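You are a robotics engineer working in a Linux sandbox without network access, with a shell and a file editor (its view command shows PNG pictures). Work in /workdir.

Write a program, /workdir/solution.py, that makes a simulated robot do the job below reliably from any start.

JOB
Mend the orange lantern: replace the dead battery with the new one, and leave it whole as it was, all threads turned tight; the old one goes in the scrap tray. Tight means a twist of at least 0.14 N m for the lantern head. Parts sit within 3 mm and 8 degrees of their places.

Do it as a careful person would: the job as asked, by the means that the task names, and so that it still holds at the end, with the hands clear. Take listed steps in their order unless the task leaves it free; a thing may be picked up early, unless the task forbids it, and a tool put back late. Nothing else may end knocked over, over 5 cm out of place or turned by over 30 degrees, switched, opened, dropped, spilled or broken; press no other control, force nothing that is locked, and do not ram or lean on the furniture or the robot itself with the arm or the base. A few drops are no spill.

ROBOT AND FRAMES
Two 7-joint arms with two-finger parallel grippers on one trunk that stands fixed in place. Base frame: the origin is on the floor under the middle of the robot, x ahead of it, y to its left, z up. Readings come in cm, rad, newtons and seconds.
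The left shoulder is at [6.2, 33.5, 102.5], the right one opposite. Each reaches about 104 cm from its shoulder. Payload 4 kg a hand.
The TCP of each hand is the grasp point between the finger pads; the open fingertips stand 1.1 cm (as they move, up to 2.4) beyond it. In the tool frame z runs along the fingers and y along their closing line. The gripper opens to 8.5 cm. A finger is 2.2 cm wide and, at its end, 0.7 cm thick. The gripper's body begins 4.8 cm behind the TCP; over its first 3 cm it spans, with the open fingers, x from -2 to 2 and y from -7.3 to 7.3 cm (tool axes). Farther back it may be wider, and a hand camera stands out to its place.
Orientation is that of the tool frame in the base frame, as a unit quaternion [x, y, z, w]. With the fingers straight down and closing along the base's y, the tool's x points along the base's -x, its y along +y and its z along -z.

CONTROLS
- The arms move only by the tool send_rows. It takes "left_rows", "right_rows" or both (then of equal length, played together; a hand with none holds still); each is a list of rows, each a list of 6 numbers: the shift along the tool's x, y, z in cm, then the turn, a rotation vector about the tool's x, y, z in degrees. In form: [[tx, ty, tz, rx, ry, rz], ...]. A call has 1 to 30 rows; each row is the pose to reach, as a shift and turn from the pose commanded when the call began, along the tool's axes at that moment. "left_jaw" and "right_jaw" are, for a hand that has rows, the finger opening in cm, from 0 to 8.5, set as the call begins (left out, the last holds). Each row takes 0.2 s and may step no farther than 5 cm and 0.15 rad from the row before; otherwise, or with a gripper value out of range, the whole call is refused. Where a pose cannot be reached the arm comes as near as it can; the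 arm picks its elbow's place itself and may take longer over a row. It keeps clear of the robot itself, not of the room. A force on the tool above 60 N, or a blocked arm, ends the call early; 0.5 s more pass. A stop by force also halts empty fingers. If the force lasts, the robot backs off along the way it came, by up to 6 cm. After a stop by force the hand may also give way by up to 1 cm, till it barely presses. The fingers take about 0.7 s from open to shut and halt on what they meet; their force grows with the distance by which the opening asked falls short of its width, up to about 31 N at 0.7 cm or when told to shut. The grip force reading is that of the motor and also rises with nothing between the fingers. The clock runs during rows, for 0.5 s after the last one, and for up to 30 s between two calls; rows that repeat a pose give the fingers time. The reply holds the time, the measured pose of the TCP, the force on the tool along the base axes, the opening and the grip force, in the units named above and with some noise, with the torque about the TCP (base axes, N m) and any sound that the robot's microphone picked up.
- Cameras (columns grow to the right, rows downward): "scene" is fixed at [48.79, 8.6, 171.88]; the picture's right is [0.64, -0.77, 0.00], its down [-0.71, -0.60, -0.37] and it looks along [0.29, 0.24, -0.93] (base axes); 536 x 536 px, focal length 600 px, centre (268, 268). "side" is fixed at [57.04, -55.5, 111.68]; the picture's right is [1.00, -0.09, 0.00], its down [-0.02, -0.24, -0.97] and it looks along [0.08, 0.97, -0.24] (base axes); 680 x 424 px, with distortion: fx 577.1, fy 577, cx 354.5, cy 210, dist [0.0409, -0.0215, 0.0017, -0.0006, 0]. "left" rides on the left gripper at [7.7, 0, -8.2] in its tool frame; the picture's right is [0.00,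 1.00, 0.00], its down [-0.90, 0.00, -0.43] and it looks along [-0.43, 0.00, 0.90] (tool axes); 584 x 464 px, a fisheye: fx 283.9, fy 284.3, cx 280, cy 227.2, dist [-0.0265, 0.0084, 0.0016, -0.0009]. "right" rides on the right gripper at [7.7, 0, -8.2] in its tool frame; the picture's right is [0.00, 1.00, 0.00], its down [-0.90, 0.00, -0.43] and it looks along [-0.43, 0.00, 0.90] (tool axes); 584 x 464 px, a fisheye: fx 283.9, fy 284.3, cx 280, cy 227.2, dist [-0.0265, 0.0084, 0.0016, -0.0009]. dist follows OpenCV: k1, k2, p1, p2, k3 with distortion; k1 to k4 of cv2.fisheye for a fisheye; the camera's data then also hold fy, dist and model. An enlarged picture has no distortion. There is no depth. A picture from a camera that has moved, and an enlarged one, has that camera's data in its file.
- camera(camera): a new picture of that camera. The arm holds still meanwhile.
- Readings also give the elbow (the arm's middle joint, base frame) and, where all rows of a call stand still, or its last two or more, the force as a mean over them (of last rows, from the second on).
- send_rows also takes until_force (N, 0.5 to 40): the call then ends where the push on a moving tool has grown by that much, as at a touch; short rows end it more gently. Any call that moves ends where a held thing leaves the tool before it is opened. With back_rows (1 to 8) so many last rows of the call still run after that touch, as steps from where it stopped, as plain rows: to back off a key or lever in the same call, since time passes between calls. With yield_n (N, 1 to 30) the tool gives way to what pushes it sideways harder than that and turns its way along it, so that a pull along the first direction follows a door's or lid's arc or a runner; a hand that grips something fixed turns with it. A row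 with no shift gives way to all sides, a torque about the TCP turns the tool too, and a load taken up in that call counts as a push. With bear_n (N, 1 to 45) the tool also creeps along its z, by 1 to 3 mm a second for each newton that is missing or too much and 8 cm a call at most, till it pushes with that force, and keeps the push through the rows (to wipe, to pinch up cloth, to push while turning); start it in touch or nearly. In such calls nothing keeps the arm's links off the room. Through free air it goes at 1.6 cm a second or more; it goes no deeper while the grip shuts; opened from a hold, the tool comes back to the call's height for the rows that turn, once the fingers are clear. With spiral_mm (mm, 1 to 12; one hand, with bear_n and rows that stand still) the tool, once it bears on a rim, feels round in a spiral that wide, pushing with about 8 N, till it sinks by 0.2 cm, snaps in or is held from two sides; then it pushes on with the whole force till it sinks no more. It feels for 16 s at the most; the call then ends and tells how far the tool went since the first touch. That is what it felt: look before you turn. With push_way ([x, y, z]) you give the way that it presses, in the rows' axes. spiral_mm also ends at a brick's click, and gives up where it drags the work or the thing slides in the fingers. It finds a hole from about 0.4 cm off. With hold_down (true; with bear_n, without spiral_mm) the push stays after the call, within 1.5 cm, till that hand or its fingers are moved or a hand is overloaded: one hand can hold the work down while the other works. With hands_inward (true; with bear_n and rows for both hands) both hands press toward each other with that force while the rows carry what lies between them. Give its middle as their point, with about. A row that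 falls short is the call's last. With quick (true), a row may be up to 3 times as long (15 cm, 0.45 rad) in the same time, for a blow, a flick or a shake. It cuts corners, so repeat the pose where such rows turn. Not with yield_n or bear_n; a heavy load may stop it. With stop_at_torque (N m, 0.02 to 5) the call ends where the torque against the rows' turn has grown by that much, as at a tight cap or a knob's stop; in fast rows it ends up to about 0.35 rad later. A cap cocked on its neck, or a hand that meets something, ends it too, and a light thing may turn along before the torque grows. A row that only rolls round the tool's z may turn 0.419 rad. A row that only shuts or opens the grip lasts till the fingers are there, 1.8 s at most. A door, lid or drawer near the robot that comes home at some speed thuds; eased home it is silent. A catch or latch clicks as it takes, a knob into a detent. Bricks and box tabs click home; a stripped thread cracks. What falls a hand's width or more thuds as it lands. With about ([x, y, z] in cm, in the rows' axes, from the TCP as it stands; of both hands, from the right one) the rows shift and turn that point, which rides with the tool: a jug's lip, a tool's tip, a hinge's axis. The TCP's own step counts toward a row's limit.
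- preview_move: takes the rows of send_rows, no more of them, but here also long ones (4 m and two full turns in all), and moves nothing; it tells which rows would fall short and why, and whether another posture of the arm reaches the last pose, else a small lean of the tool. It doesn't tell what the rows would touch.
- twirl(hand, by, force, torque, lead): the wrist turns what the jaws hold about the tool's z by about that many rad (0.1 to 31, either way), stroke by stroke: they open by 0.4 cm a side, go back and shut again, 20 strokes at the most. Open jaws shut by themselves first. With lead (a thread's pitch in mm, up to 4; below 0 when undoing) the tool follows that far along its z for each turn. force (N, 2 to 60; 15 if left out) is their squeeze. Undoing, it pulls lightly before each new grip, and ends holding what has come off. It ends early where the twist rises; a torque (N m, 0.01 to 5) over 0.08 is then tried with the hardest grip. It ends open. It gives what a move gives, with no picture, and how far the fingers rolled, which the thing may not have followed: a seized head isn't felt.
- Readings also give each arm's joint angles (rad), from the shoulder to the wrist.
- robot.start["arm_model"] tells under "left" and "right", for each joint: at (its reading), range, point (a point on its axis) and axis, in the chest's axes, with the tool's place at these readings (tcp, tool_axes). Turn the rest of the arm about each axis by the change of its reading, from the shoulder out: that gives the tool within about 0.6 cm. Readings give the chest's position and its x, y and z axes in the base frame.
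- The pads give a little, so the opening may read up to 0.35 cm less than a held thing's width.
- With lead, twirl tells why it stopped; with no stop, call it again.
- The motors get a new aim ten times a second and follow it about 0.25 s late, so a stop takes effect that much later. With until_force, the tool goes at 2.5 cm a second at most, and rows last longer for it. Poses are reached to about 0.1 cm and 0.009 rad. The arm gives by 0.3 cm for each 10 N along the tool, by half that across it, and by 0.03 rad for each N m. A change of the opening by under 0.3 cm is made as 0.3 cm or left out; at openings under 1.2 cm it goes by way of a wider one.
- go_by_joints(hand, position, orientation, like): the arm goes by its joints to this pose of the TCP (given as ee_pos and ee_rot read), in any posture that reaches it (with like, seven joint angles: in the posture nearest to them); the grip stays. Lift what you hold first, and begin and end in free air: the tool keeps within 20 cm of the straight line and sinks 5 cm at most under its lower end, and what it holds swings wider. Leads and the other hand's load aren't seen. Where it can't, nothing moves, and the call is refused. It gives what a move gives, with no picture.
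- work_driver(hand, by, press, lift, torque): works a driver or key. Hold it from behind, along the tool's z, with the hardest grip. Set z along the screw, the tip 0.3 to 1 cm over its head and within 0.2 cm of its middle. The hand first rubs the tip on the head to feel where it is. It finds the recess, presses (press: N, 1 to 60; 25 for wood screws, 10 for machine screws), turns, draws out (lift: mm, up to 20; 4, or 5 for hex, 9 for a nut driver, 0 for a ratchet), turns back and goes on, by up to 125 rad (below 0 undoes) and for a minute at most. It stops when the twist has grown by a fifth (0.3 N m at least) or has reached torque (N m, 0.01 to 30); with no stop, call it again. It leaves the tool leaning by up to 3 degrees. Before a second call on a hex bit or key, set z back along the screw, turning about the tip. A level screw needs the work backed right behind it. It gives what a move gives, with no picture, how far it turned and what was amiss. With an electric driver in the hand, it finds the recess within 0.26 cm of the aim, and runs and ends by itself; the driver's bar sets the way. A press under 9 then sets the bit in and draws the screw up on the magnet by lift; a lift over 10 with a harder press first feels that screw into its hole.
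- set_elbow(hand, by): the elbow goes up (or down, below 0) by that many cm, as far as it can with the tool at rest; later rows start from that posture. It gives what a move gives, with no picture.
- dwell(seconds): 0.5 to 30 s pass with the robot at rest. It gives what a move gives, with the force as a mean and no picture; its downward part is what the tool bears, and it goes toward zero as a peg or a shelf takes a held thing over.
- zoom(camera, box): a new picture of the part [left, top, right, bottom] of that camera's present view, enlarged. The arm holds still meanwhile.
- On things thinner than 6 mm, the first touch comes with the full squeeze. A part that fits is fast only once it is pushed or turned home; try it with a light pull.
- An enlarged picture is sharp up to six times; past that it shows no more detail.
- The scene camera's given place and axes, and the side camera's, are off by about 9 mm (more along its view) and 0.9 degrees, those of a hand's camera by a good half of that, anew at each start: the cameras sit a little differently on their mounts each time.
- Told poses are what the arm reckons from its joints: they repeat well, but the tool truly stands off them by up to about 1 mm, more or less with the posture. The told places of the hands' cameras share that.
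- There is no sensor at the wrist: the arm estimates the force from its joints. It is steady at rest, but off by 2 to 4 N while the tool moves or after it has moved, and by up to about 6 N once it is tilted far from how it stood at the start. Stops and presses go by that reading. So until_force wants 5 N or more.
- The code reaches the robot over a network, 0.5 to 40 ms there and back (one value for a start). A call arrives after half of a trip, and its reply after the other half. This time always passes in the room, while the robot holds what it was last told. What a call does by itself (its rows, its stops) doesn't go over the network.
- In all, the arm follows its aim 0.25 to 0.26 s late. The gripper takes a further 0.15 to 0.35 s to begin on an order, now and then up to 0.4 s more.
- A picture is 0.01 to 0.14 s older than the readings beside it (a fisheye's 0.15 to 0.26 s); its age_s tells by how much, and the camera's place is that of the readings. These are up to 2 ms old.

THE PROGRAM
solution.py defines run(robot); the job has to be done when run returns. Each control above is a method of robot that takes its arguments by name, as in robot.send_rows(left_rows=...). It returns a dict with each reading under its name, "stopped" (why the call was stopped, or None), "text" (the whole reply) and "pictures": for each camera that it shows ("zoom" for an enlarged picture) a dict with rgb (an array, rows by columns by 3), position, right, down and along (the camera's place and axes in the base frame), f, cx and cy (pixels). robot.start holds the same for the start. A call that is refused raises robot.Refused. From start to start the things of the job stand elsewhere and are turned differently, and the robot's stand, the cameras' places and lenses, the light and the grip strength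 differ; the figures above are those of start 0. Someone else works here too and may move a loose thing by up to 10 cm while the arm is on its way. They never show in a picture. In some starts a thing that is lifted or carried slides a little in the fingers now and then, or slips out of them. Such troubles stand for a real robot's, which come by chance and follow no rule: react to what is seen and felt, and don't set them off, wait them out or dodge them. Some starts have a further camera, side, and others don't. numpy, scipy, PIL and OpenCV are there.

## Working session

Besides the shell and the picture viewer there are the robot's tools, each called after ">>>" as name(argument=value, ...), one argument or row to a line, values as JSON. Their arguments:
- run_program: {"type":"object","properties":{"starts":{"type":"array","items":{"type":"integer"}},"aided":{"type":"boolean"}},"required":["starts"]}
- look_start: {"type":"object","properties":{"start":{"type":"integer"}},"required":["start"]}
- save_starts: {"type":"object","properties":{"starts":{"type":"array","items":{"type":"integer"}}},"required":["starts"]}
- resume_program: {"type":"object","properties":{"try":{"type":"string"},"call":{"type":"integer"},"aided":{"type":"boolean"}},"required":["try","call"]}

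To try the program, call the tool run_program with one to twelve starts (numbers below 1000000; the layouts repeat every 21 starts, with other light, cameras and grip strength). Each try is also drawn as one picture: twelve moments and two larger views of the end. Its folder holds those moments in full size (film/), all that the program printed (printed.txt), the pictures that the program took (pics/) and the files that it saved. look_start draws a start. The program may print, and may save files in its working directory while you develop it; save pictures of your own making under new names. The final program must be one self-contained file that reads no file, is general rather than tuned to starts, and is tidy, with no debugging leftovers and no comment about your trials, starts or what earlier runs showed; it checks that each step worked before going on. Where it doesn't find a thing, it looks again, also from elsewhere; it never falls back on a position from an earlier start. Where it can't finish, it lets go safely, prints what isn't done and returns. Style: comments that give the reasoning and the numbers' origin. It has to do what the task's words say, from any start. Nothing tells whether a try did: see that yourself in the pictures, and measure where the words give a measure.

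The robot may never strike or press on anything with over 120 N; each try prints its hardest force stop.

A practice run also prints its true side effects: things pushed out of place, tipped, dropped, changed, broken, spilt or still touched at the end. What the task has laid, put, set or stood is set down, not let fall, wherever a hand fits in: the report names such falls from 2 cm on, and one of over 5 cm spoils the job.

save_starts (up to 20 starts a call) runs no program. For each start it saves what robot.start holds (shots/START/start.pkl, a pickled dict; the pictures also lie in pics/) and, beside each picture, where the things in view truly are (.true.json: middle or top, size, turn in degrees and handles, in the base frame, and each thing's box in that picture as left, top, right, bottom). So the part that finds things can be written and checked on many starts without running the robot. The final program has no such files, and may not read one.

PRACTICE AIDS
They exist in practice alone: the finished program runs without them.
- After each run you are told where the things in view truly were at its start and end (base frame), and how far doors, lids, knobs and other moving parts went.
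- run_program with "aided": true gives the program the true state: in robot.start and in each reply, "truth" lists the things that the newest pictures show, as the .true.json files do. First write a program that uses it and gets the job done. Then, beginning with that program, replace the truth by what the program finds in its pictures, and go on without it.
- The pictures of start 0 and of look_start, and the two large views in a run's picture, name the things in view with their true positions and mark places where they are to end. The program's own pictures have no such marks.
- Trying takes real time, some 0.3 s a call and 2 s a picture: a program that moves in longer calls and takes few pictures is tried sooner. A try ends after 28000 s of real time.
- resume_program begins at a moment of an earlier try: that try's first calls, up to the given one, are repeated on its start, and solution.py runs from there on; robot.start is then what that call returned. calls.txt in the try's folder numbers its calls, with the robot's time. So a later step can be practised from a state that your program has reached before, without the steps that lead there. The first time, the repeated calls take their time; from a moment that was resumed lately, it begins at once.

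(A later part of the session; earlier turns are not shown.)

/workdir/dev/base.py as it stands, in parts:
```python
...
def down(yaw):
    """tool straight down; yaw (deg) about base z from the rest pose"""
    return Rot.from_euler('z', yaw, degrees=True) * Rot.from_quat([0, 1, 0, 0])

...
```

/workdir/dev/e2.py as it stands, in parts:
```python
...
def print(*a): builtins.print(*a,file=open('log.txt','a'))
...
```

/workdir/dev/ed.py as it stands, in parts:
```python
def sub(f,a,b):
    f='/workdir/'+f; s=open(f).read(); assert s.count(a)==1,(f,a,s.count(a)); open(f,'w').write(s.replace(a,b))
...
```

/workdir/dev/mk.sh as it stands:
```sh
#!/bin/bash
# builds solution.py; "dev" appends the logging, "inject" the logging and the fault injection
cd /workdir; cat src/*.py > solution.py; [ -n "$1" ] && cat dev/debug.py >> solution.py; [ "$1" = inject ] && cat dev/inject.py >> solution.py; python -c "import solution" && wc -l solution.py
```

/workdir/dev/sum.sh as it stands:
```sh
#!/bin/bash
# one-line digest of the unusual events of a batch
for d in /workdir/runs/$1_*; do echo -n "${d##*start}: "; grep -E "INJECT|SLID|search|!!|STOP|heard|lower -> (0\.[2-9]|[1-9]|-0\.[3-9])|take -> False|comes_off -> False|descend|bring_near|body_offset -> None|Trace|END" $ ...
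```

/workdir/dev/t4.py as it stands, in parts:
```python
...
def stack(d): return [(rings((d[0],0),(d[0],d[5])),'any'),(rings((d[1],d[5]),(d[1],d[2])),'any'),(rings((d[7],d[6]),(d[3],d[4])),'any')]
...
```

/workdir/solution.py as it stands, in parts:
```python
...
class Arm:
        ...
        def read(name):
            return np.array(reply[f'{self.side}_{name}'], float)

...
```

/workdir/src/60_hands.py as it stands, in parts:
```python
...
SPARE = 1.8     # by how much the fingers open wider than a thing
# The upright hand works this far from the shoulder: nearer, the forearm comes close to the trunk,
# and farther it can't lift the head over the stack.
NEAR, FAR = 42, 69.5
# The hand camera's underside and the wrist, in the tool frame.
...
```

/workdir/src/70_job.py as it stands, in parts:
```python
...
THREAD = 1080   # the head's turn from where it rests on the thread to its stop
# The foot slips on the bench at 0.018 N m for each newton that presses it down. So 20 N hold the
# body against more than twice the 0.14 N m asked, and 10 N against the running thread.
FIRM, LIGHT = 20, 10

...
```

>>> run_program(
  starts=[300,305,306,309,311,312,313,310,308,307,303,304],
  aided=true,
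)

```text
start 300: the program ran to its end; ended at 449 s after 303 calls; force stops 0; side effects: none; picture: runs/030_start300/film.png
truly, at the start (base frame, cm): lantern body middle [72.2, 30.5, 76.9], turned -117.0 degrees; new battery middle [85.4, 38.4, 77.1], turned -40.0 degrees; reflector cup middle [72.2, 30.5, 83.3], turned -117.0 degrees; thick lens middle [72.2, 30.5, 85.0], turned -117.0 degrees; lantern head middle [72.2, 30.5, 82.5], turned -117.0 degrees; scrap tray inside top [86.2, 26.0, 74.4], turned -90.0 degrees; duster middle [68.8, 13.0, 75.6], its own corners [[60.3, 22.1, 74.6], [58.4, 3.9, 74.5], [79.4, 4.0, 74.5], [79.6, 22.1, 74.5]], 54% lying open
truly, at the end (base frame, cm): lantern body middle [73.5, 30.4, 76.9], turned -124.0 degrees; new battery middle [73.5, 30.4, 78.3], turned 56.0 degrees; light puck middle [73.5, 30.4, 82.6], turned -124.0 degrees; reflector cup middle [73.5, 30.5, 83.3], turned -124.0 degrees; thick lens middle [73.5, 30.5, 85.0], turned -124.0 degrees; lantern head middle [73.5, 30.4, 82.5], turned -139.0 degrees; dead battery middle [85.1, 26.1, 77.5], turned 175.0 degrees; scrap tray inside top [86.2, 26.0, 74.4], turned -90.0 degrees; scrap tray middle [86.2, 26.0, 75.5], turned -90.0 degrees; duster middle [68.8, 13.0, 75.6], its own corners [[60.3, 22.1, 74.6], [58.4, 3.9, 74.5], [79.4, 4.0, 74.5], [79.6, 22.1, 74.5]], 54% lying open; rag dish middle [69.0, 13.0, 75.1], turned -90.0 degrees; lantern leaflet middle [107.8, 26.6, 87.3], turned -80.0 degrees

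start 305: the program ran to its end; ended at 437 s after 284 calls; force stops 0; side effects: none; picture: runs/030_start305/film.png
truly, at the start (base frame, cm): lantern body middle [74.7, 28.4, 76.9], turned -97.0 degrees; new battery middle [62.0, 27.2, 77.1], turned 127.0 degrees; reflector cup middle [74.7, 28.4, 83.3], turned -97.0 degrees; thick lens middle [74.7, 28.4, 85.0], turned -97.0 degrees; lantern head middle [74.7, 28.4, 82.5], turned -97.0 degrees; scrap tray inside top [86.2, 21.0, 74.4], turned -90.0 degrees; duster middle [68.8, 8.0, 75.6], its own corners [[60.3, 17.1, 74.6], [58.4, -1.1, 74.5], [79.4, -1.0, 74.5], [79.6, 17.1, 74.5]], 54% lying open; rag dish middle [69.0, 8.0, 75.1], turned -90.0 degrees
truly, at the end (base frame, cm): lantern body middle [75.9, 28.4, 76.9], turned -106.0 degrees; new battery middle [75.9, 28.4, 78.3], turned 74.0 degrees; contact cap middle [75.8, 28.4, 80.9], turned -105.0 degrees; light puck middle [75.9, 28.5, 82.6], turned -105.0 degrees; reflector cup middle [75.8, 28.4, 83.3], turned -105.0 degrees; thick lens middle [75.8, 28.4, 85.0], turned -105.0 degrees; lantern head middle [75.9, 28.4, 82.5], turned -35.0 degrees; dead battery middle [85.3, 21.1, 77.5], turned -9.0 degrees; scrap tray inside top [86.2, 21.0, 74.4], turned -90.0 degrees; scrap tray middle [86.2, 21.0, 75.5], turned -90.0 degrees; duster middle [68.8, 8.0, 75.6], its own corners [[60.3, 17.1, 74.6], [58.4, -1.1, 74.5], [79.4, -1.0, 74.5], [79.6, 17.1, 74.5]], 54% lying open; rag dish middle [69.0, 8.0, 75.1], turned -90.0 degrees; lantern leaflet middle [105.8, 38.0, 87.3], turned -85.0 degrees

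start 306: the program ran to its end; ended at 453 s after 296 calls; force stops 0; side effects: none; picture: runs/030_start306/film.png
truly, at the start (base frame, cm): lantern body middle [74.5, -16.5, 76.9], turned -76.0 degrees; new battery middle [64.5, -8.8, 77.1], turned 162.0 degrees; reflector cup middle [74.5, -16.5, 83.3], turned -76.0 degrees; thick lens middle [74.5, -16.5, 85.0], turned -76.0 degrees; lantern head middle [74.5, -16.5, 82.5], turned -76.0 degrees; scrap tray inside top [79.3, -35.5, 74.4], turned -135.0 degrees; duster middle [57.8, -32.3, 75.6], its own corners [[58.3, -20.0, 74.6], [44.0, -31.5, 74.5], [59.0, -46.2, 74.5], [71.9, -33.5, 74.5]], 54% lying open; rag dish middle [58.0, -32.5, 75.1], turned -135.0 degrees; scrap tray middle [79.3, -35.5, 75.5], turned -135.0 degrees; swab tub middle [27.1, -69.7, 77.9], turned -135.0 degrees; dusting brush middle [21.4, -65.1, 78.5], turned -135.0 degrees
truly, at the end (base frame, cm): lantern body middle [71.8, -17.6, 76.9], turned -78.0 degrees; new battery middle [71.7, -17.6, 78.3], turned 102.0 degrees; light puck middle [71.6, -17.6, 82.6], turned -79.0 degrees; reflector cup middle [71.6, -17.6, 83.3], turned -78.0 degrees; thick lens middle [71.6, -17.6, 85.0], turned -79.0 degrees; lantern head middle [71.8, -17.6, 82.5], turned 7.0 degrees; dead battery middle [78.2, -35.4, 77.5], turned -2.0 degrees; scrap tray inside top [79.3, -35.5, 74.4], turned -135.0 degrees; duster middle [57.8, -32.3, 75.6], its own corners [[58.3, -20.0, 74.6], [44.0, -31.5, 74.5], [59.0, -46.2, 74.5], [71.9, -33.5, 74.5]], 54% lying open; scrap tray middle [79.3, -35.5, 75.5], turned -135.0 degrees; rag dish middle [58.0, -32.5, 75.1], turned -135.0 degrees; lantern leaflet middle [105.1, -34.8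, 87.3], turned -134.0 degrees

start 309: the program ran to its end; ended at 432 s after 275 calls; force stops 0; side effects: none; picture: runs/030_start309/film.png
truly, at the start (base frame, cm): lantern body middle [74.6, 43.4, 76.9], turned -53.0 degrees; new battery middle [70.2, 32.5, 77.1], turned -127.0 degrees; reflector cup middle [74.6, 43.4, 83.3], turned -53.0 degrees; thick lens middle [74.6, 43.4, 85.0], turned -53.0 degrees; lantern head middle [74.6, 43.4, 82.5], turned -53.0 degrees; scrap tray inside top [91.2, 26.0, 74.4], turned -90.0 degrees; duster middle [73.8, 13.0, 75.6], its own corners [[65.3, 22.1, 74.6], [63.4, 3.9, 74.5], [84.4, 4.0, 74.5], [84.6, 22.1, 74.5]], 54% lying open; rag dish middle [74.0, 13.0, 75.1], turned -90.0 degrees; card holder middle [52.0, 91.2, 74.9], turned 0.0 degrees
truly, at the end (base frame, cm): lantern body middle [76.2, 44.3, 76.9], turned -50.0 degrees; new battery middle [76.2, 44.2, 78.3], turned 130.0 degrees; contact cap middle [76.3, 44.3, 80.9], turned -50.0 degrees; light puck middle [76.3, 44.3, 82.6], turned -51.0 degrees; reflector cup middle [76.3, 44.2, 83.3], turned -49.0 degrees; thick lens middle [76.3, 44.1, 85.0], turned -48.0 degrees; lantern head middle [76.2, 44.3, 82.5], turned 41.0 degrees; dead battery middle [90.2, 26.1, 77.5], turned -5.0 degrees; scrap tray inside top [91.2, 26.0, 74.4], turned -90.0 degrees; scrap tray middle [91.2, 26.0, 75.5], turned -90.0 degrees; duster middle [73.8, 13.0, 75.6], its own corners [[65.3, 22.1, 74.6], [63.4, 3.9, 74.5], [84.4, 4.0, 74.5], [84.6, 22.1, 74.5]], 54% lying open; rag dish middle [74.0, 13.0, 75.1], turned -90.0 degrees

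start 311: the program ran to its end; ended at 441 s after 300 calls; force stops 0; side effects: none; picture: runs/030_start311/film.png
truly, at the start (base frame, cm): lantern body middle [68.7, 36.3, 76.9], turned -104.0 degrees; new battery middle [61.0, 27.7, 77.1], turned 99.0 degrees; reflector cup middle [68.7, 36.3, 83.3], turned -104.0 degrees; thick lens middle [68.7, 36.3, 85.0], turned -104.0 degrees; lantern head middle [68.7, 36.3, 82.5], turned -104.0 degrees; scrap tray inside top [81.2, 21.0, 74.4], turned -90.0 degrees; duster middle [63.8, 8.0, 75.6], its own corners [[55.3, 17.1, 74.6], [53.4, -1.1, 74.5], [74.4, -1.0, 74.5], [74.6, 17.1, 74.5]], 54% lying open; rag dish middle [64.0, 8.0, 75.1], turned -90.0 degrees
truly, at the end (base frame, cm): lantern body middle [69.8, 35.8, 76.9], turned -113.0 degrees; new battery middle [69.8, 35.9, 78.3], turned -113.0 degrees; contact cap middle [69.7, 35.9, 80.9], turned -111.0 degrees; light puck middle [69.7, 35.9, 82.6], turned -112.0 degrees; reflector cup middle [69.7, 35.8, 83.3], turned -112.0 degrees; thick lens middle [69.8, 35.8, 85.0], turned -113.0 degrees; lantern head middle [69.8, 35.8, 82.5], turned -16.0 degrees; dead battery middle [80.2, 21.0, 77.5], turned 171.0 degrees; scrap tray inside top [81.2, 21.0, 74.4], turned -90.0 degrees; scrap tray middle [81.2, 21.0, 75.5], turned -90.0 degrees; lantern leaflet middle [101.8, 35.9, 87.3], turned -91.0 degrees; duster middle [63.8, 8.0, 75.6], its own corners [[55.3, 17.1, 74.6], [53.4, -1.1, 74.5], [74.4, -1.0, 74.5], [74.6, 17.1, 74.5]], 54% lying open; rag dish middle [64.0, 8.0, 75.1], turned -90.0 degrees

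start 312: the program ran to its end; ended at 417 s after 269 calls; force stops 0; side effects: none; picture: runs/030_start312/film.png
truly, at the start (base frame, cm): lantern body middle [59.9, 34.2, 76.9], turned -124.0 degrees; new battery middle [71.9, 30.2, 77.1], turned 169.0 degrees; reflector cup middle [59.9, 34.2, 83.3], turned -124.0 degrees; thick lens middle [59.9, 34.2, 85.0], turned -124.0 degrees; lantern head middle [59.9, 34.2, 82.5], turned -124.0 degrees; scrap tray inside top [81.2, 21.0, 74.4], turned -90.0 degrees; duster middle [63.8, 8.0, 75.6], its own corners [[55.3, 17.1, 74.6], [53.4, -1.1, 74.5], [74.4, -1.0, 74.5], [74.6, 17.1, 74.5]], 54% lying open; rag dish middle [64.0, 8.0, 75.1], turned -90.0 degrees; card holder middle [42.0, 86.2, 74.9], turned 0.0 degrees
truly, at the end (base frame, cm): lantern body middle [61.1, 34.8, 76.9], turned -134.0 degrees; new battery middle [61.1, 34.8, 78.3], turned -134.0 degrees; contact cap middle [61.1, 34.8, 80.9], turned -134.0 degrees; light puck middle [61.2, 34.8, 82.6], turned -134.0 degrees; reflector cup middle [61.2, 34.8, 83.3], turned -134.0 degrees; thick lens middle [61.2, 34.7, 85.0], turned -135.0 degrees; lantern head middle [61.1, 34.8, 82.5], turned -109.0 degrees; dead battery middle [80.2, 21.2, 77.5], turned 171.0 degrees; scrap tray inside top [81.2, 21.0, 74.4], turned -90.0 degrees; scrap tray middle [81.2, 21.0, 75.5], turned -90.0 degrees; duster middle [63.8, 8.0, 75.6], its own corners [[55.3, 17.1, 74.6], [53.4, -1.1, 74.5], [74.4, -1.0, 74.5], [74.6, 17.1, 74.5]], 54% lying open; rag dish middle [64.0, 8.0, 75.1], turned -90.0 degrees; lantern leaflet middle [98.2, 34.4, 87.3], turned -92.0 degrees

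start 313: the program ran to its end; ended at 432 s after 281 calls; force stops 0; side effects: none; picture: runs/030_start313/film.png
truly, at the start (base frame, cm): lantern body middle [67.2, 45.4, 76.9], turned -85.0 degrees; new battery middle [59.7, 32.5, 77.1], turned -63.0 degrees; reflector cup middle [67.2, 45.4, 83.3], turned -85.0 degrees; thick lens middle [67.2, 45.4, 85.0], turned -85.0 degrees; lantern head middle [67.2, 45.4, 82.5], turned -85.0 degrees; scrap tray inside top [71.2, 31.8, 74.4], turned -92.0 degrees; duster middle [63.8, 13.0, 75.6], its own corners [[55.3, 22.1, 74.6], [53.4, 3.9, 74.5], [74.4, 4.0, 74.5], [74.6, 22.1, 74.5]], 54% lying open; rag dish middle [64.0, 13.0, 75.1], turned -90.0 degrees
truly, at the end (base frame, cm): lantern body middle [69.2, 45.5, 76.9], turned -87.0 degrees; new battery middle [69.2, 45.5, 78.3], turned -87.0 degrees; contact cap middle [69.2, 45.6, 80.9], turned -81.0 degrees; light puck middle [69.2, 45.6, 82.6], turned -82.0 degrees; reflector cup middle [69.3, 45.5, 83.3], turned -85.0 degrees; thick lens middle [69.3, 45.5, 85.0], turned -85.0 degrees; lantern head middle [69.2, 45.5, 82.5], turned -103.0 degrees; dead battery middle [70.3, 31.9, 77.5], turned -1.0 degrees; scrap tray inside top [71.2, 31.8, 74.4], turned -92.0 degrees; scrap tray middle [71.2, 31.8, 75.5], turned -92.0 degrees; lantern leaflet middle [93.8, 29.8, 87.3], turned -89.0 degrees; duster middle [63.8, 13.0, 75.6], its own corners [[55.3, 22.1, 74.6], [53.4, 3.9, 74.5], [74.4, 4.0, 74.5], [74.6, 22.1, 74.5]], 54% lying open; rag dish middle [64.0, 13.0, 75.1], turned -90.0 degrees

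start 310: the program ran to its end; ended at 410 s after 277 calls; force stops 0; side effects: none; picture: runs/030_start310/film.png
truly, at the start (base frame, cm): lantern body middle [62.4, 34.5, 76.9], turned -108.0 degrees; new battery middle [71.2, 34.1, 77.1], turned 54.0 degrees; reflector cup middle [62.4, 34.5, 83.3], turned -108.0 degrees; thick lens middle [62.4, 34.5, 85.0], turned -108.0 degrees; lantern head middle [62.4, 34.5, 82.5], turned -108.0 degrees; scrap tray inside top [81.2, 21.0, 74.4], turned -90.0 degrees; duster middle [63.8, 8.0, 75.6], its own corners [[55.3, 17.1, 74.6], [53.4, -1.1, 74.5], [74.4, -1.0, 74.5], [74.6, 17.1, 74.5]], 54% lying open; rag dish middle [64.0, 8.0, 75.1], turned -90.0 degrees
truly, at the end (base frame, cm): lantern body middle [63.5, 34.6, 76.9], turned -119.0 degrees; new battery middle [63.5, 34.7, 78.3], turned 61.0 degrees; contact cap middle [63.5, 34.7, 80.9], turned -118.0 degrees; light puck middle [63.5, 34.7, 82.6], turned -118.0 degrees; reflector cup middle [63.5, 34.6, 83.3], turned -118.0 degrees; thick lens middle [63.5, 34.6, 85.0], turned -118.0 degrees; lantern head middle [63.5, 34.6, 82.5], turned 43.0 degrees; dead battery middle [80.3, 21.2, 77.5], turned 171.0 degrees; scrap tray middle [81.2, 21.0, 75.5], turned -90.0 degrees; duster middle [63.8, 8.0, 75.6], its own corners [[55.3, 17.1, 74.6], [53.4, -1.1, 74.5], [74.4, -1.0, 74.5], [74.6, 17.1, 74.5]], 54% lying open; rag dish middle [64.0, 8.0, 75.1], turned -90.0 degrees; lantern leaflet middle [101.8, 25.2, 87.3], turned -90.0 degrees

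start 308: the program ran to its end; ended at 442 s after 295 calls; force stops 0; side effects: none; picture: runs/030_start308/film.png
truly, at the start (base frame, cm): lantern body middle [64.8, 31.7, 76.9], turned -123.0 degrees; new battery middle [57.8, 21.6, 77.1], turned 26.0 degrees; reflector cup middle [64.8, 31.7, 83.3], turned -123.0 degrees; thick lens middle [64.8, 31.7, 85.0], turned -123.0 degrees; lantern head middle [64.8, 31.7, 82.5], turned -123.0 degrees; scrap tray inside top [81.2, 21.0, 74.4], turned -90.0 degrees; duster middle [63.8, 8.0, 75.6], its own corners [[55.3, 17.1, 74.6], [53.4, -1.1, 74.5], [74.4, -1.0, 74.5], [74.6, 17.1, 74.5]], 54% lying open; rag dish middle [64.0, 8.0, 75.1], turned -90.0 degrees
truly, at the end (base frame, cm): lantern body middle [66.6, 31.3, 76.9], turned -133.0 degrees; new battery middle [66.6, 31.4, 78.3], turned 47.0 degrees; contact cap middle [66.6, 31.3, 80.9], turned -133.0 degrees; light puck middle [66.6, 31.3, 82.6], turned -133.0 degrees; reflector cup middle [66.6, 31.3, 83.3], turned -133.0 degrees; thick lens middle [66.6, 31.3, 85.0], turned -133.0 degrees; lantern head middle [66.6, 31.3, 82.5], turned -98.0 degrees; dead battery middle [80.3, 21.1, 77.5], turned 171.0 degrees; scrap tray inside top [81.2, 21.0, 74.4], turned -90.0 degrees; scrap tray middle [81.2, 21.0, 75.5], turned -90.0 degrees; duster middle [63.8, 8.0, 75.6], its own corners [[55.3, 17.1, 74.6], [53.4, -1.1, 74.5], [74.4, -1.0, 74.5], [74.6, 17.1, 74.5]], 54% lying open; rag dish middle [64.0, 8.0, 75.1], turned -90.0 degrees; lantern leaflet middle [103.2, 26.1, 87.3], turned -102.0 degrees

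start 307: the program ran to its end; ended at 398 s after 273 calls; force stops 0; side effects: none; picture: runs/030_start307/film.png
truly, at the start (base frame, cm): lantern body middle [61.4, 31.8, 76.9], turned -59.0 degrees; new battery middle [58.4, 22.3, 77.1], turned 130.0 degrees; reflector cup middle [61.4, 31.8, 83.3], turned -59.0 degrees; thick lens middle [61.4, 31.8, 85.0], turned -59.0 degrees; lantern head middle [61.4, 31.8, 82.5], turned -59.0 degrees; scrap tray inside top [81.2, 21.0, 74.4], turned -90.0 degrees; duster middle [63.8, 8.0, 75.6], its own corners [[55.3, 17.1, 74.6], [53.4, -1.1, 74.5], [74.4, -1.0, 74.5], [74.6, 17.1, 74.5]], 54% lying open; rag dish middle [64.0, 8.0, 75.1], turned -90.0 degrees
truly, at the end (base frame, cm): lantern body middle [62.5, 31.3, 76.9], turned -68.0 degrees; new battery middle [62.4, 31.2, 78.3], turned 112.0 degrees; contact cap middle [62.4, 31.2, 80.9], turned -70.0 degrees; light puck middle [62.4, 31.1, 82.6], turned -70.0 degrees; reflector cup middle [62.4, 31.1, 83.3], turned -70.0 degrees; thick lens middle [62.5, 31.1, 85.0], turned -70.0 degrees; lantern head middle [62.5, 31.3, 82.5], turned -16.0 degrees; dead battery middle [80.0, 21.0, 77.5], turned -9.0 degrees; scrap tray inside top [81.2, 21.0, 74.4], turned -90.0 degrees; scrap tray middle [81.2, 21.0, 75.5], turned -90.0 degrees; duster middle [63.8, 8.0, 75.6], its own corners [[55.3, 17.1, 74.6], [53.4, -1.1, 74.5], [74.4, -1.0, 74.5], [74.6, 17.1, 74.5]], 54% lying open; rag dish middle [64.0, 8.0, 75.1], turned -90.0 degrees; lantern leaflet middle [99.5, 39.4, 87.3], turned -92.0 degrees

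start 303: the program ran to its end; ended at 429 s after 281 calls; force stops 0; side effects: none; picture: runs/030_start303/film.png
truly, at the start (base frame, cm): lantern body middle [69.3, -24.6, 76.9], turned 176.0 degrees; new battery middle [76.0, -37.5, 77.1], turned -42.0 degrees; reflector cup middle [69.3, -24.6, 83.3], turned 176.0 degrees; thick lens middle [69.3, -24.6, 85.0], turned 176.0 degrees; lantern head middle [69.3, -24.6, 82.5], turned 176.0 degrees; scrap tray inside top [68.7, -46.1, 74.4], turned -135.0 degrees; duster middle [47.2, -43.0, 75.6], its own corners [[47.7, -30.6, 74.6], [33.4, -42.1, 74.5], [48.4, -56.8, 74.5], [61.3, -44.1, 74.5]], 54% lying open; rag dish middle [47.4, -43.1, 75.1], turned -135.0 degrees; scrap tray middle [68.7, -46.1, 75.5], turned -135.0 degrees; lantern leaflet middle [85.5, -60.8, 87.3], turned -127.0 degrees
truly, at the end (base frame, cm): lantern body middle [69.8, -24.2, 76.9], turned 169.0 degrees; new battery middle [69.8, -24.2, 78.3], turned -11.0 degrees; light puck middle [69.9, -24.1, 82.6], turned 168.0 degrees; reflector cup middle [69.9, -24.1, 83.3], turned 168.0 degrees; thick lens middle [69.9, -24.1, 85.0], turned 168.0 degrees; lantern head middle [69.8, -24.2, 82.5], turned -19.0 degrees; dead battery middle [67.7, -45.8, 77.5], turned 169.0 degrees; scrap tray inside top [68.7, -46.1, 74.4], turned -135.0 degrees; scrap tray middle [68.7, -46.1, 75.5], turned -135.0 degrees; duster middle [47.2, -43.0, 75.6], its own corners [[47.7, -30.6, 74.6], [33.4, -42.1, 74.5], [48.4, -56.8, 74.5], [61.3, -44.1, 74.5]], 54% lying open; rag dish middle [47.4, -43.1, 75.1], turned -135.0 degrees; lantern leaflet middle [85.5, -60.8, 87.3], turned -127.0 degrees

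start 304: the program ran to its end; ended at 405 s after 272 calls; force stops 0; side effects: none; picture: runs/030_start304/film.png
truly, at the start (base frame, cm): lantern body middle [63.8, 34.0, 76.9], turned -41.0 degrees; new battery middle [53.5, 21.4, 77.1], turned 44.0 degrees; reflector cup middle [63.8, 34.0, 83.3], turned -41.0 degrees; thick lens middle [63.8, 34.0, 85.0], turned -41.0 degrees; lantern head middle [63.8, 34.0, 82.5], turned -41.0 degrees; scrap tray inside top [81.2, 21.0, 74.4], turned -90.0 degrees; duster middle [63.8, 8.0, 75.6], its own corners [[55.3, 17.1, 74.6], [53.4, -1.1, 74.5], [74.4, -1.0, 74.5], [74.6, 17.1, 74.5]], 54% lying open; rag dish middle [64.0, 8.0, 75.1], turned -90.0 degrees
truly, at the end (base frame, cm): lantern body middle [64.6, 33.9, 76.9], turned -46.0 degrees; new battery middle [64.5, 33.9, 78.3], turned -46.0 degrees; contact cap middle [64.5, 33.8, 80.9], turned -46.0 degrees; light puck middle [64.5, 33.9, 82.6], turned -46.0 degrees; reflector cup middle [64.5, 33.8, 83.3], turned -46.0 degrees; thick lens middle [64.5, 33.8, 85.0], turned -46.0 degrees; lantern head middle [64.6, 33.9, 82.5], turned -4.0 degrees; dead battery middle [80.2, 21.1, 77.5], turned -9.0 degrees; scrap tray inside top [81.2, 21.0, 74.4], turned -90.0 degrees; scrap tray middle [81.2, 21.0, 75.5], turned -90.0 degrees; duster middle [63.8, 8.0, 75.6], its own corners [[55.3, 17.1, 74.6], [53.4, -1.1, 74.5], [74.4, -1.0, 74.5], [74.6, 17.1, 74.5]], 54% lying open; rag dish middle [64.0, 8.0, 75.1], turned -90.0 degrees; lantern leaflet middle [103.9, 30.8, 87.3], turned -97.0 degrees
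```

```bash
cd /workdir; dev/sum.sh 030 420; for d in runs/030_*; do echo -n "${d##*start}: "; sed -n '/tighten/,$p' $d/log.txt | grep "switch" | awk '{printf "%s/%s(%s) ", $4,$6,$(NF-2)}'; echo; done
```

```text
300: 131 SL [-0.05 0.01 0.06 0.32] 0.79 T[-0.06 0.02 0.07] pic 16|213 bring_near new batt|449 END 0|

303: 129 SL [ 0.01 0.03 -0.12 0.33] 0.73 T[-0.03 -0.06 0.02] pic 16|223 lower -> 4.39|228 STOP it sank and bears again, or is held from two|306 lower -> 0.28|429 END 0|

304: 128 SL [-0.04 -0.04 -0.07 0.11] 0.82 T[-0.02 0.01 -0.07] pic 16|235 lower -> 4.39|239 STOP it sank and bears again, or is held from two|405 END 0|

305: 133 SL [ 0.14 0.04 -0.03 0.33] 0.79 T[-0. -0.03 -0.06] pic 16|245 lower -> 4.50|251 STOP it sank and bears again, or is held from two|436 END 0|

306: 153 SL [ 0.07 -0.06 0.04 0.62] 0.71 T[0.14 0.04 0.16] pic 20|234 SL [-0. -0.02 -0.11 0.87] 0.51 T[-0.1 0.08 -0.07] pic 42|237 lower -> 0.23|452 END 0|

307: 129 SL [-0.17 -0.01 -0.06 -0. ] 0.81 T[-0.06 -0.02 -0.01] pic 16|397 END 0|

308: 131 SL [-0.02 -0.01 -0.02 0.18] 0.80 T[ 0.05 0.09 -0.09] pic 16|230 SL [-0.05 0.02 0.53 -0.1 ] 0.51 T[ 0.04 0.08 -0.04] pic 46|442 END 0|

309: 140 SL [0.03 0.03 0.04 0.41] 0.74 T[-0.05 0. -0.02] pic 16|316 lower -> 2.30|432 END 0|

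310: 126 SL [-0.07 -0.02 -0.03 0.06] 0.81 T[ 0.07 0.01 -0. ] pic 16|409 END 0|

311: 133 SL [ 0.05 -0.07 0.01 0.39] 0.82 T[ 0.11 0.14 -0.07] pic 16|281 lower -> 1.56|286 STOP it sank and bears again, or is held from two|303 SL [0.02 0.03 1.24 1.03] 0.92 T[-0.03 0.05 0. ] pic 65|441 END 0|

312: 127 SL [ 0.04 0.05 -0.01 0.36] 0.82 T[-0.05 -0.03 -0.11] pic 16|295 lower -> 0.28|417 END 0|

313: 133 SL [0.04 0.02 0.07 0.56] 0.79 T[-0.04 0.03 0.02] pic 16|236 lower -> 4.32|432 END 0|

300: None/-160.66(-114.0) 155.78/-18.42(-114.0) 156.27/-26.24(-114.0) 155.94/-34.55(-114.0) 156.37/-42.09(-114.0) 156.55/-50.05(-114.0) 156.54/-58.31(-115.0) 154.90/-65.76(-117.0) 147.90/-73.49(-124.0) 
303: None/125.74(180.0) 86.48/305.59(180.0) 87.99/297.48(180.0) 88.11/289.95(180.0) 88.19/281.77(179.0) 88.46/273.97(179.0) 88.90/266.27(179.0) 88.72/258.23(178.0) 87.54/250.62(177.0) 79.56/242.77(169.0) 
304: -130.62/-270.97(-40.0) -129.71/-278.60(-40.0) -129.77/-286.93(-41.0) -130.52/-294.91(-41.0) -129.93/-302.67(-41.0) -130.19/-310.61(-41.0) -130.02/-318.53(-42.0) -134.95/-326.28(-46.0) 
305: None/-144.00(-95.0) 174.97/-19.81(-95.0) 175.65/-27.77(-95.0) 175.31/-35.64(-95.0) 176.55/-43.69(-96.0) 176.00/-51.59(-96.0) 175.30/-20.40(-96.0) 175.77/-27.66(-96.0) 171.86/-35.53(-99.0) 165.86/-43.17(-105.0) 
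306: -165.19/57.23(-73.0) -163.02/49.03(-73.0) -163.98/41.22(-73.0) -163.42/33.35(-73.0) -163.98/25.41(-73.0) -165.20/54.77(-73.0) -164.32/47.54(-73.0) -168.94/39.88(-78.0) 
307: -150.65/-287.82(-59.0) -150.66/-295.83(-59.0) -150.81/-303.95(-59.0) -149.62/-311.48(-59.0) -149.82/-319.51(-59.0) -149.52/-327.37(-59.0) -149.04/-334.82(-60.0) -156.51/-342.62(-68.0) 
308: None/-164.01(-119.0) 151.78/-17.72(-119.0) 151.83/-25.77(-119.0) 150.87/-33.61(-119.0) 151.06/-41.58(-119.0) 151.90/-49.69(-119.0) 151.68/-57.49(-119.0) 152.28/-65.50(-119.0) 150.74/-72.91(-120.0) 148.91/-17.95(-121.0) 149.05/-25.66(-121.0) 145.70/-33.35(-125.0) 137.89/-40.97(-132.0) 
309: -129.76/-266.92(-42.0) -131.89/-274.46(-42.0) -131.90/-282.59(-43.0) -131.89/-290.62(-43.0) -132.48/-298.31(-43.0) -132.39/-306.51(-43.0) -133.19/-314.10(-43.0) -133.87/-322.19(-44.0) -139.31/-329.84(-49.0) 
310: None/-156.57(-107.0) 163.55/-14.59(-107.0) 163.13/-22.37(-107.0) 162.67/-30.27(-107.0) 162.10/-38.28(-107.0) 163.29/-46.31(-107.0) 162.80/-54.00(-108.0) 159.43/-61.43(-112.0) 157.97/-14.82(-113.0) 151.21/-21.79(-119.0) 
311: None/-151.62(-104.0) 167.86/-14.01(-103.0) 168.81/-21.43(-103.0) 169.42/-29.54(-104.0) 168.76/-37.56(-104.0) 169.33/-45.54(-104.0) 169.77/-53.59(-104.0) 168.73/-61.43(-104.0) 167.36/-13.78(-104.0) 166.91/-20.73(-105.0) 159.32/-28.49(-112.0) 
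312: None/-172.66(-126.0) 143.12/-14.59(-126.0) 142.70/-22.73(-126.0) 142.52/-30.49(-126.0) 142.05/-38.54(-126.0) 142.47/-46.31(-126.0) 141.25/-54.00(-127.0) 141.35/-61.85(-128.0) 134.28/-69.63(-134.0) 
313: -165.83/-304.56(-75.0) -164.47/-312.61(-75.0) -164.48/-320.85(-75.0) -165.08/-328.53(-75.0) -165.52/-336.46(-75.0) -164.52/-307.02(-76.0) -164.84/-314.61(-76.0) -165.42/-322.70(-76.0) -169.17/-330.09(-79.0) -175.96/-337.74(-87.0) 
```

```bash
cd /workdir; python - <<'EOF'
import sys; sys.path.insert(0,'dev')
from ed import *
sub('src/60_hands.py','''# The upright hand works this far from the shoulder: nearer, the forearm comes close to the trunk,
# and farther it can't lift the head over the stack.
''','''# Things are stood between these distances from the shoulder: nearer, the arm is folded tight, and
# farther, the upright hand can't lift the head over the stack.
''')
sub('src/70_job.py','''# The foot slips on the bench at 0.018 N m for each newton that presses it down. So 20 N hold the
# body against more than twice the 0.14 N m asked, and 10 N against the running thread.
''','''# The foot slips on the bench at 0.018 N m for each newton that presses it down, which is a friction
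# of 0.43 at its rim. So 20 N hold the body against more than twice the 0.14 N m asked, and 10 N
# against the running thread.
''')
EOF
dev/mk.sh; rm -rf dev/src_v3; cp -r src dev/src_v3; grep -n -i "truth\|open(\|pickle\|debug\|log(\|trial\|\bstart [0-9]\|layout" solution.py; awk 'length>100' solution.py; python - <<'EOF'
import ast,re
src=open('/workdir/solution.py').read(); t=ast.parse(src)
names=[n.name for n in ast.walk(t) if isinstance(n,(ast.FunctionDef,ast.ClassDef))]+[x.id for n in t.body if isinstance(n,ast.Assign) for tg in n.targets for x in ast.walk(tg) if isinstance(x,ast.Name)]
print('used once:',[n for n in names if len(re.findall(r'\b'+n+r'\b',src))<2])
for f in ast.walk(t):
    if isinstance(f,ast.FunctionDef):
        st={x.id for x in ast.walk(f) if isinstance(x,ast.Name) and isinstance(x.ctx,ast.Store)}|{a.arg for a in f.args.args}
        ld={x.id for x in ast.walk(f) if isinstance(x,ast.Name) and isinstance(x.ctx,ast.Load)}
        if st-ld-{'_','self'}: print(f.name,st-ld-{'_','self'})
EOF
```

```text
1509 solution.py
used once: []
```

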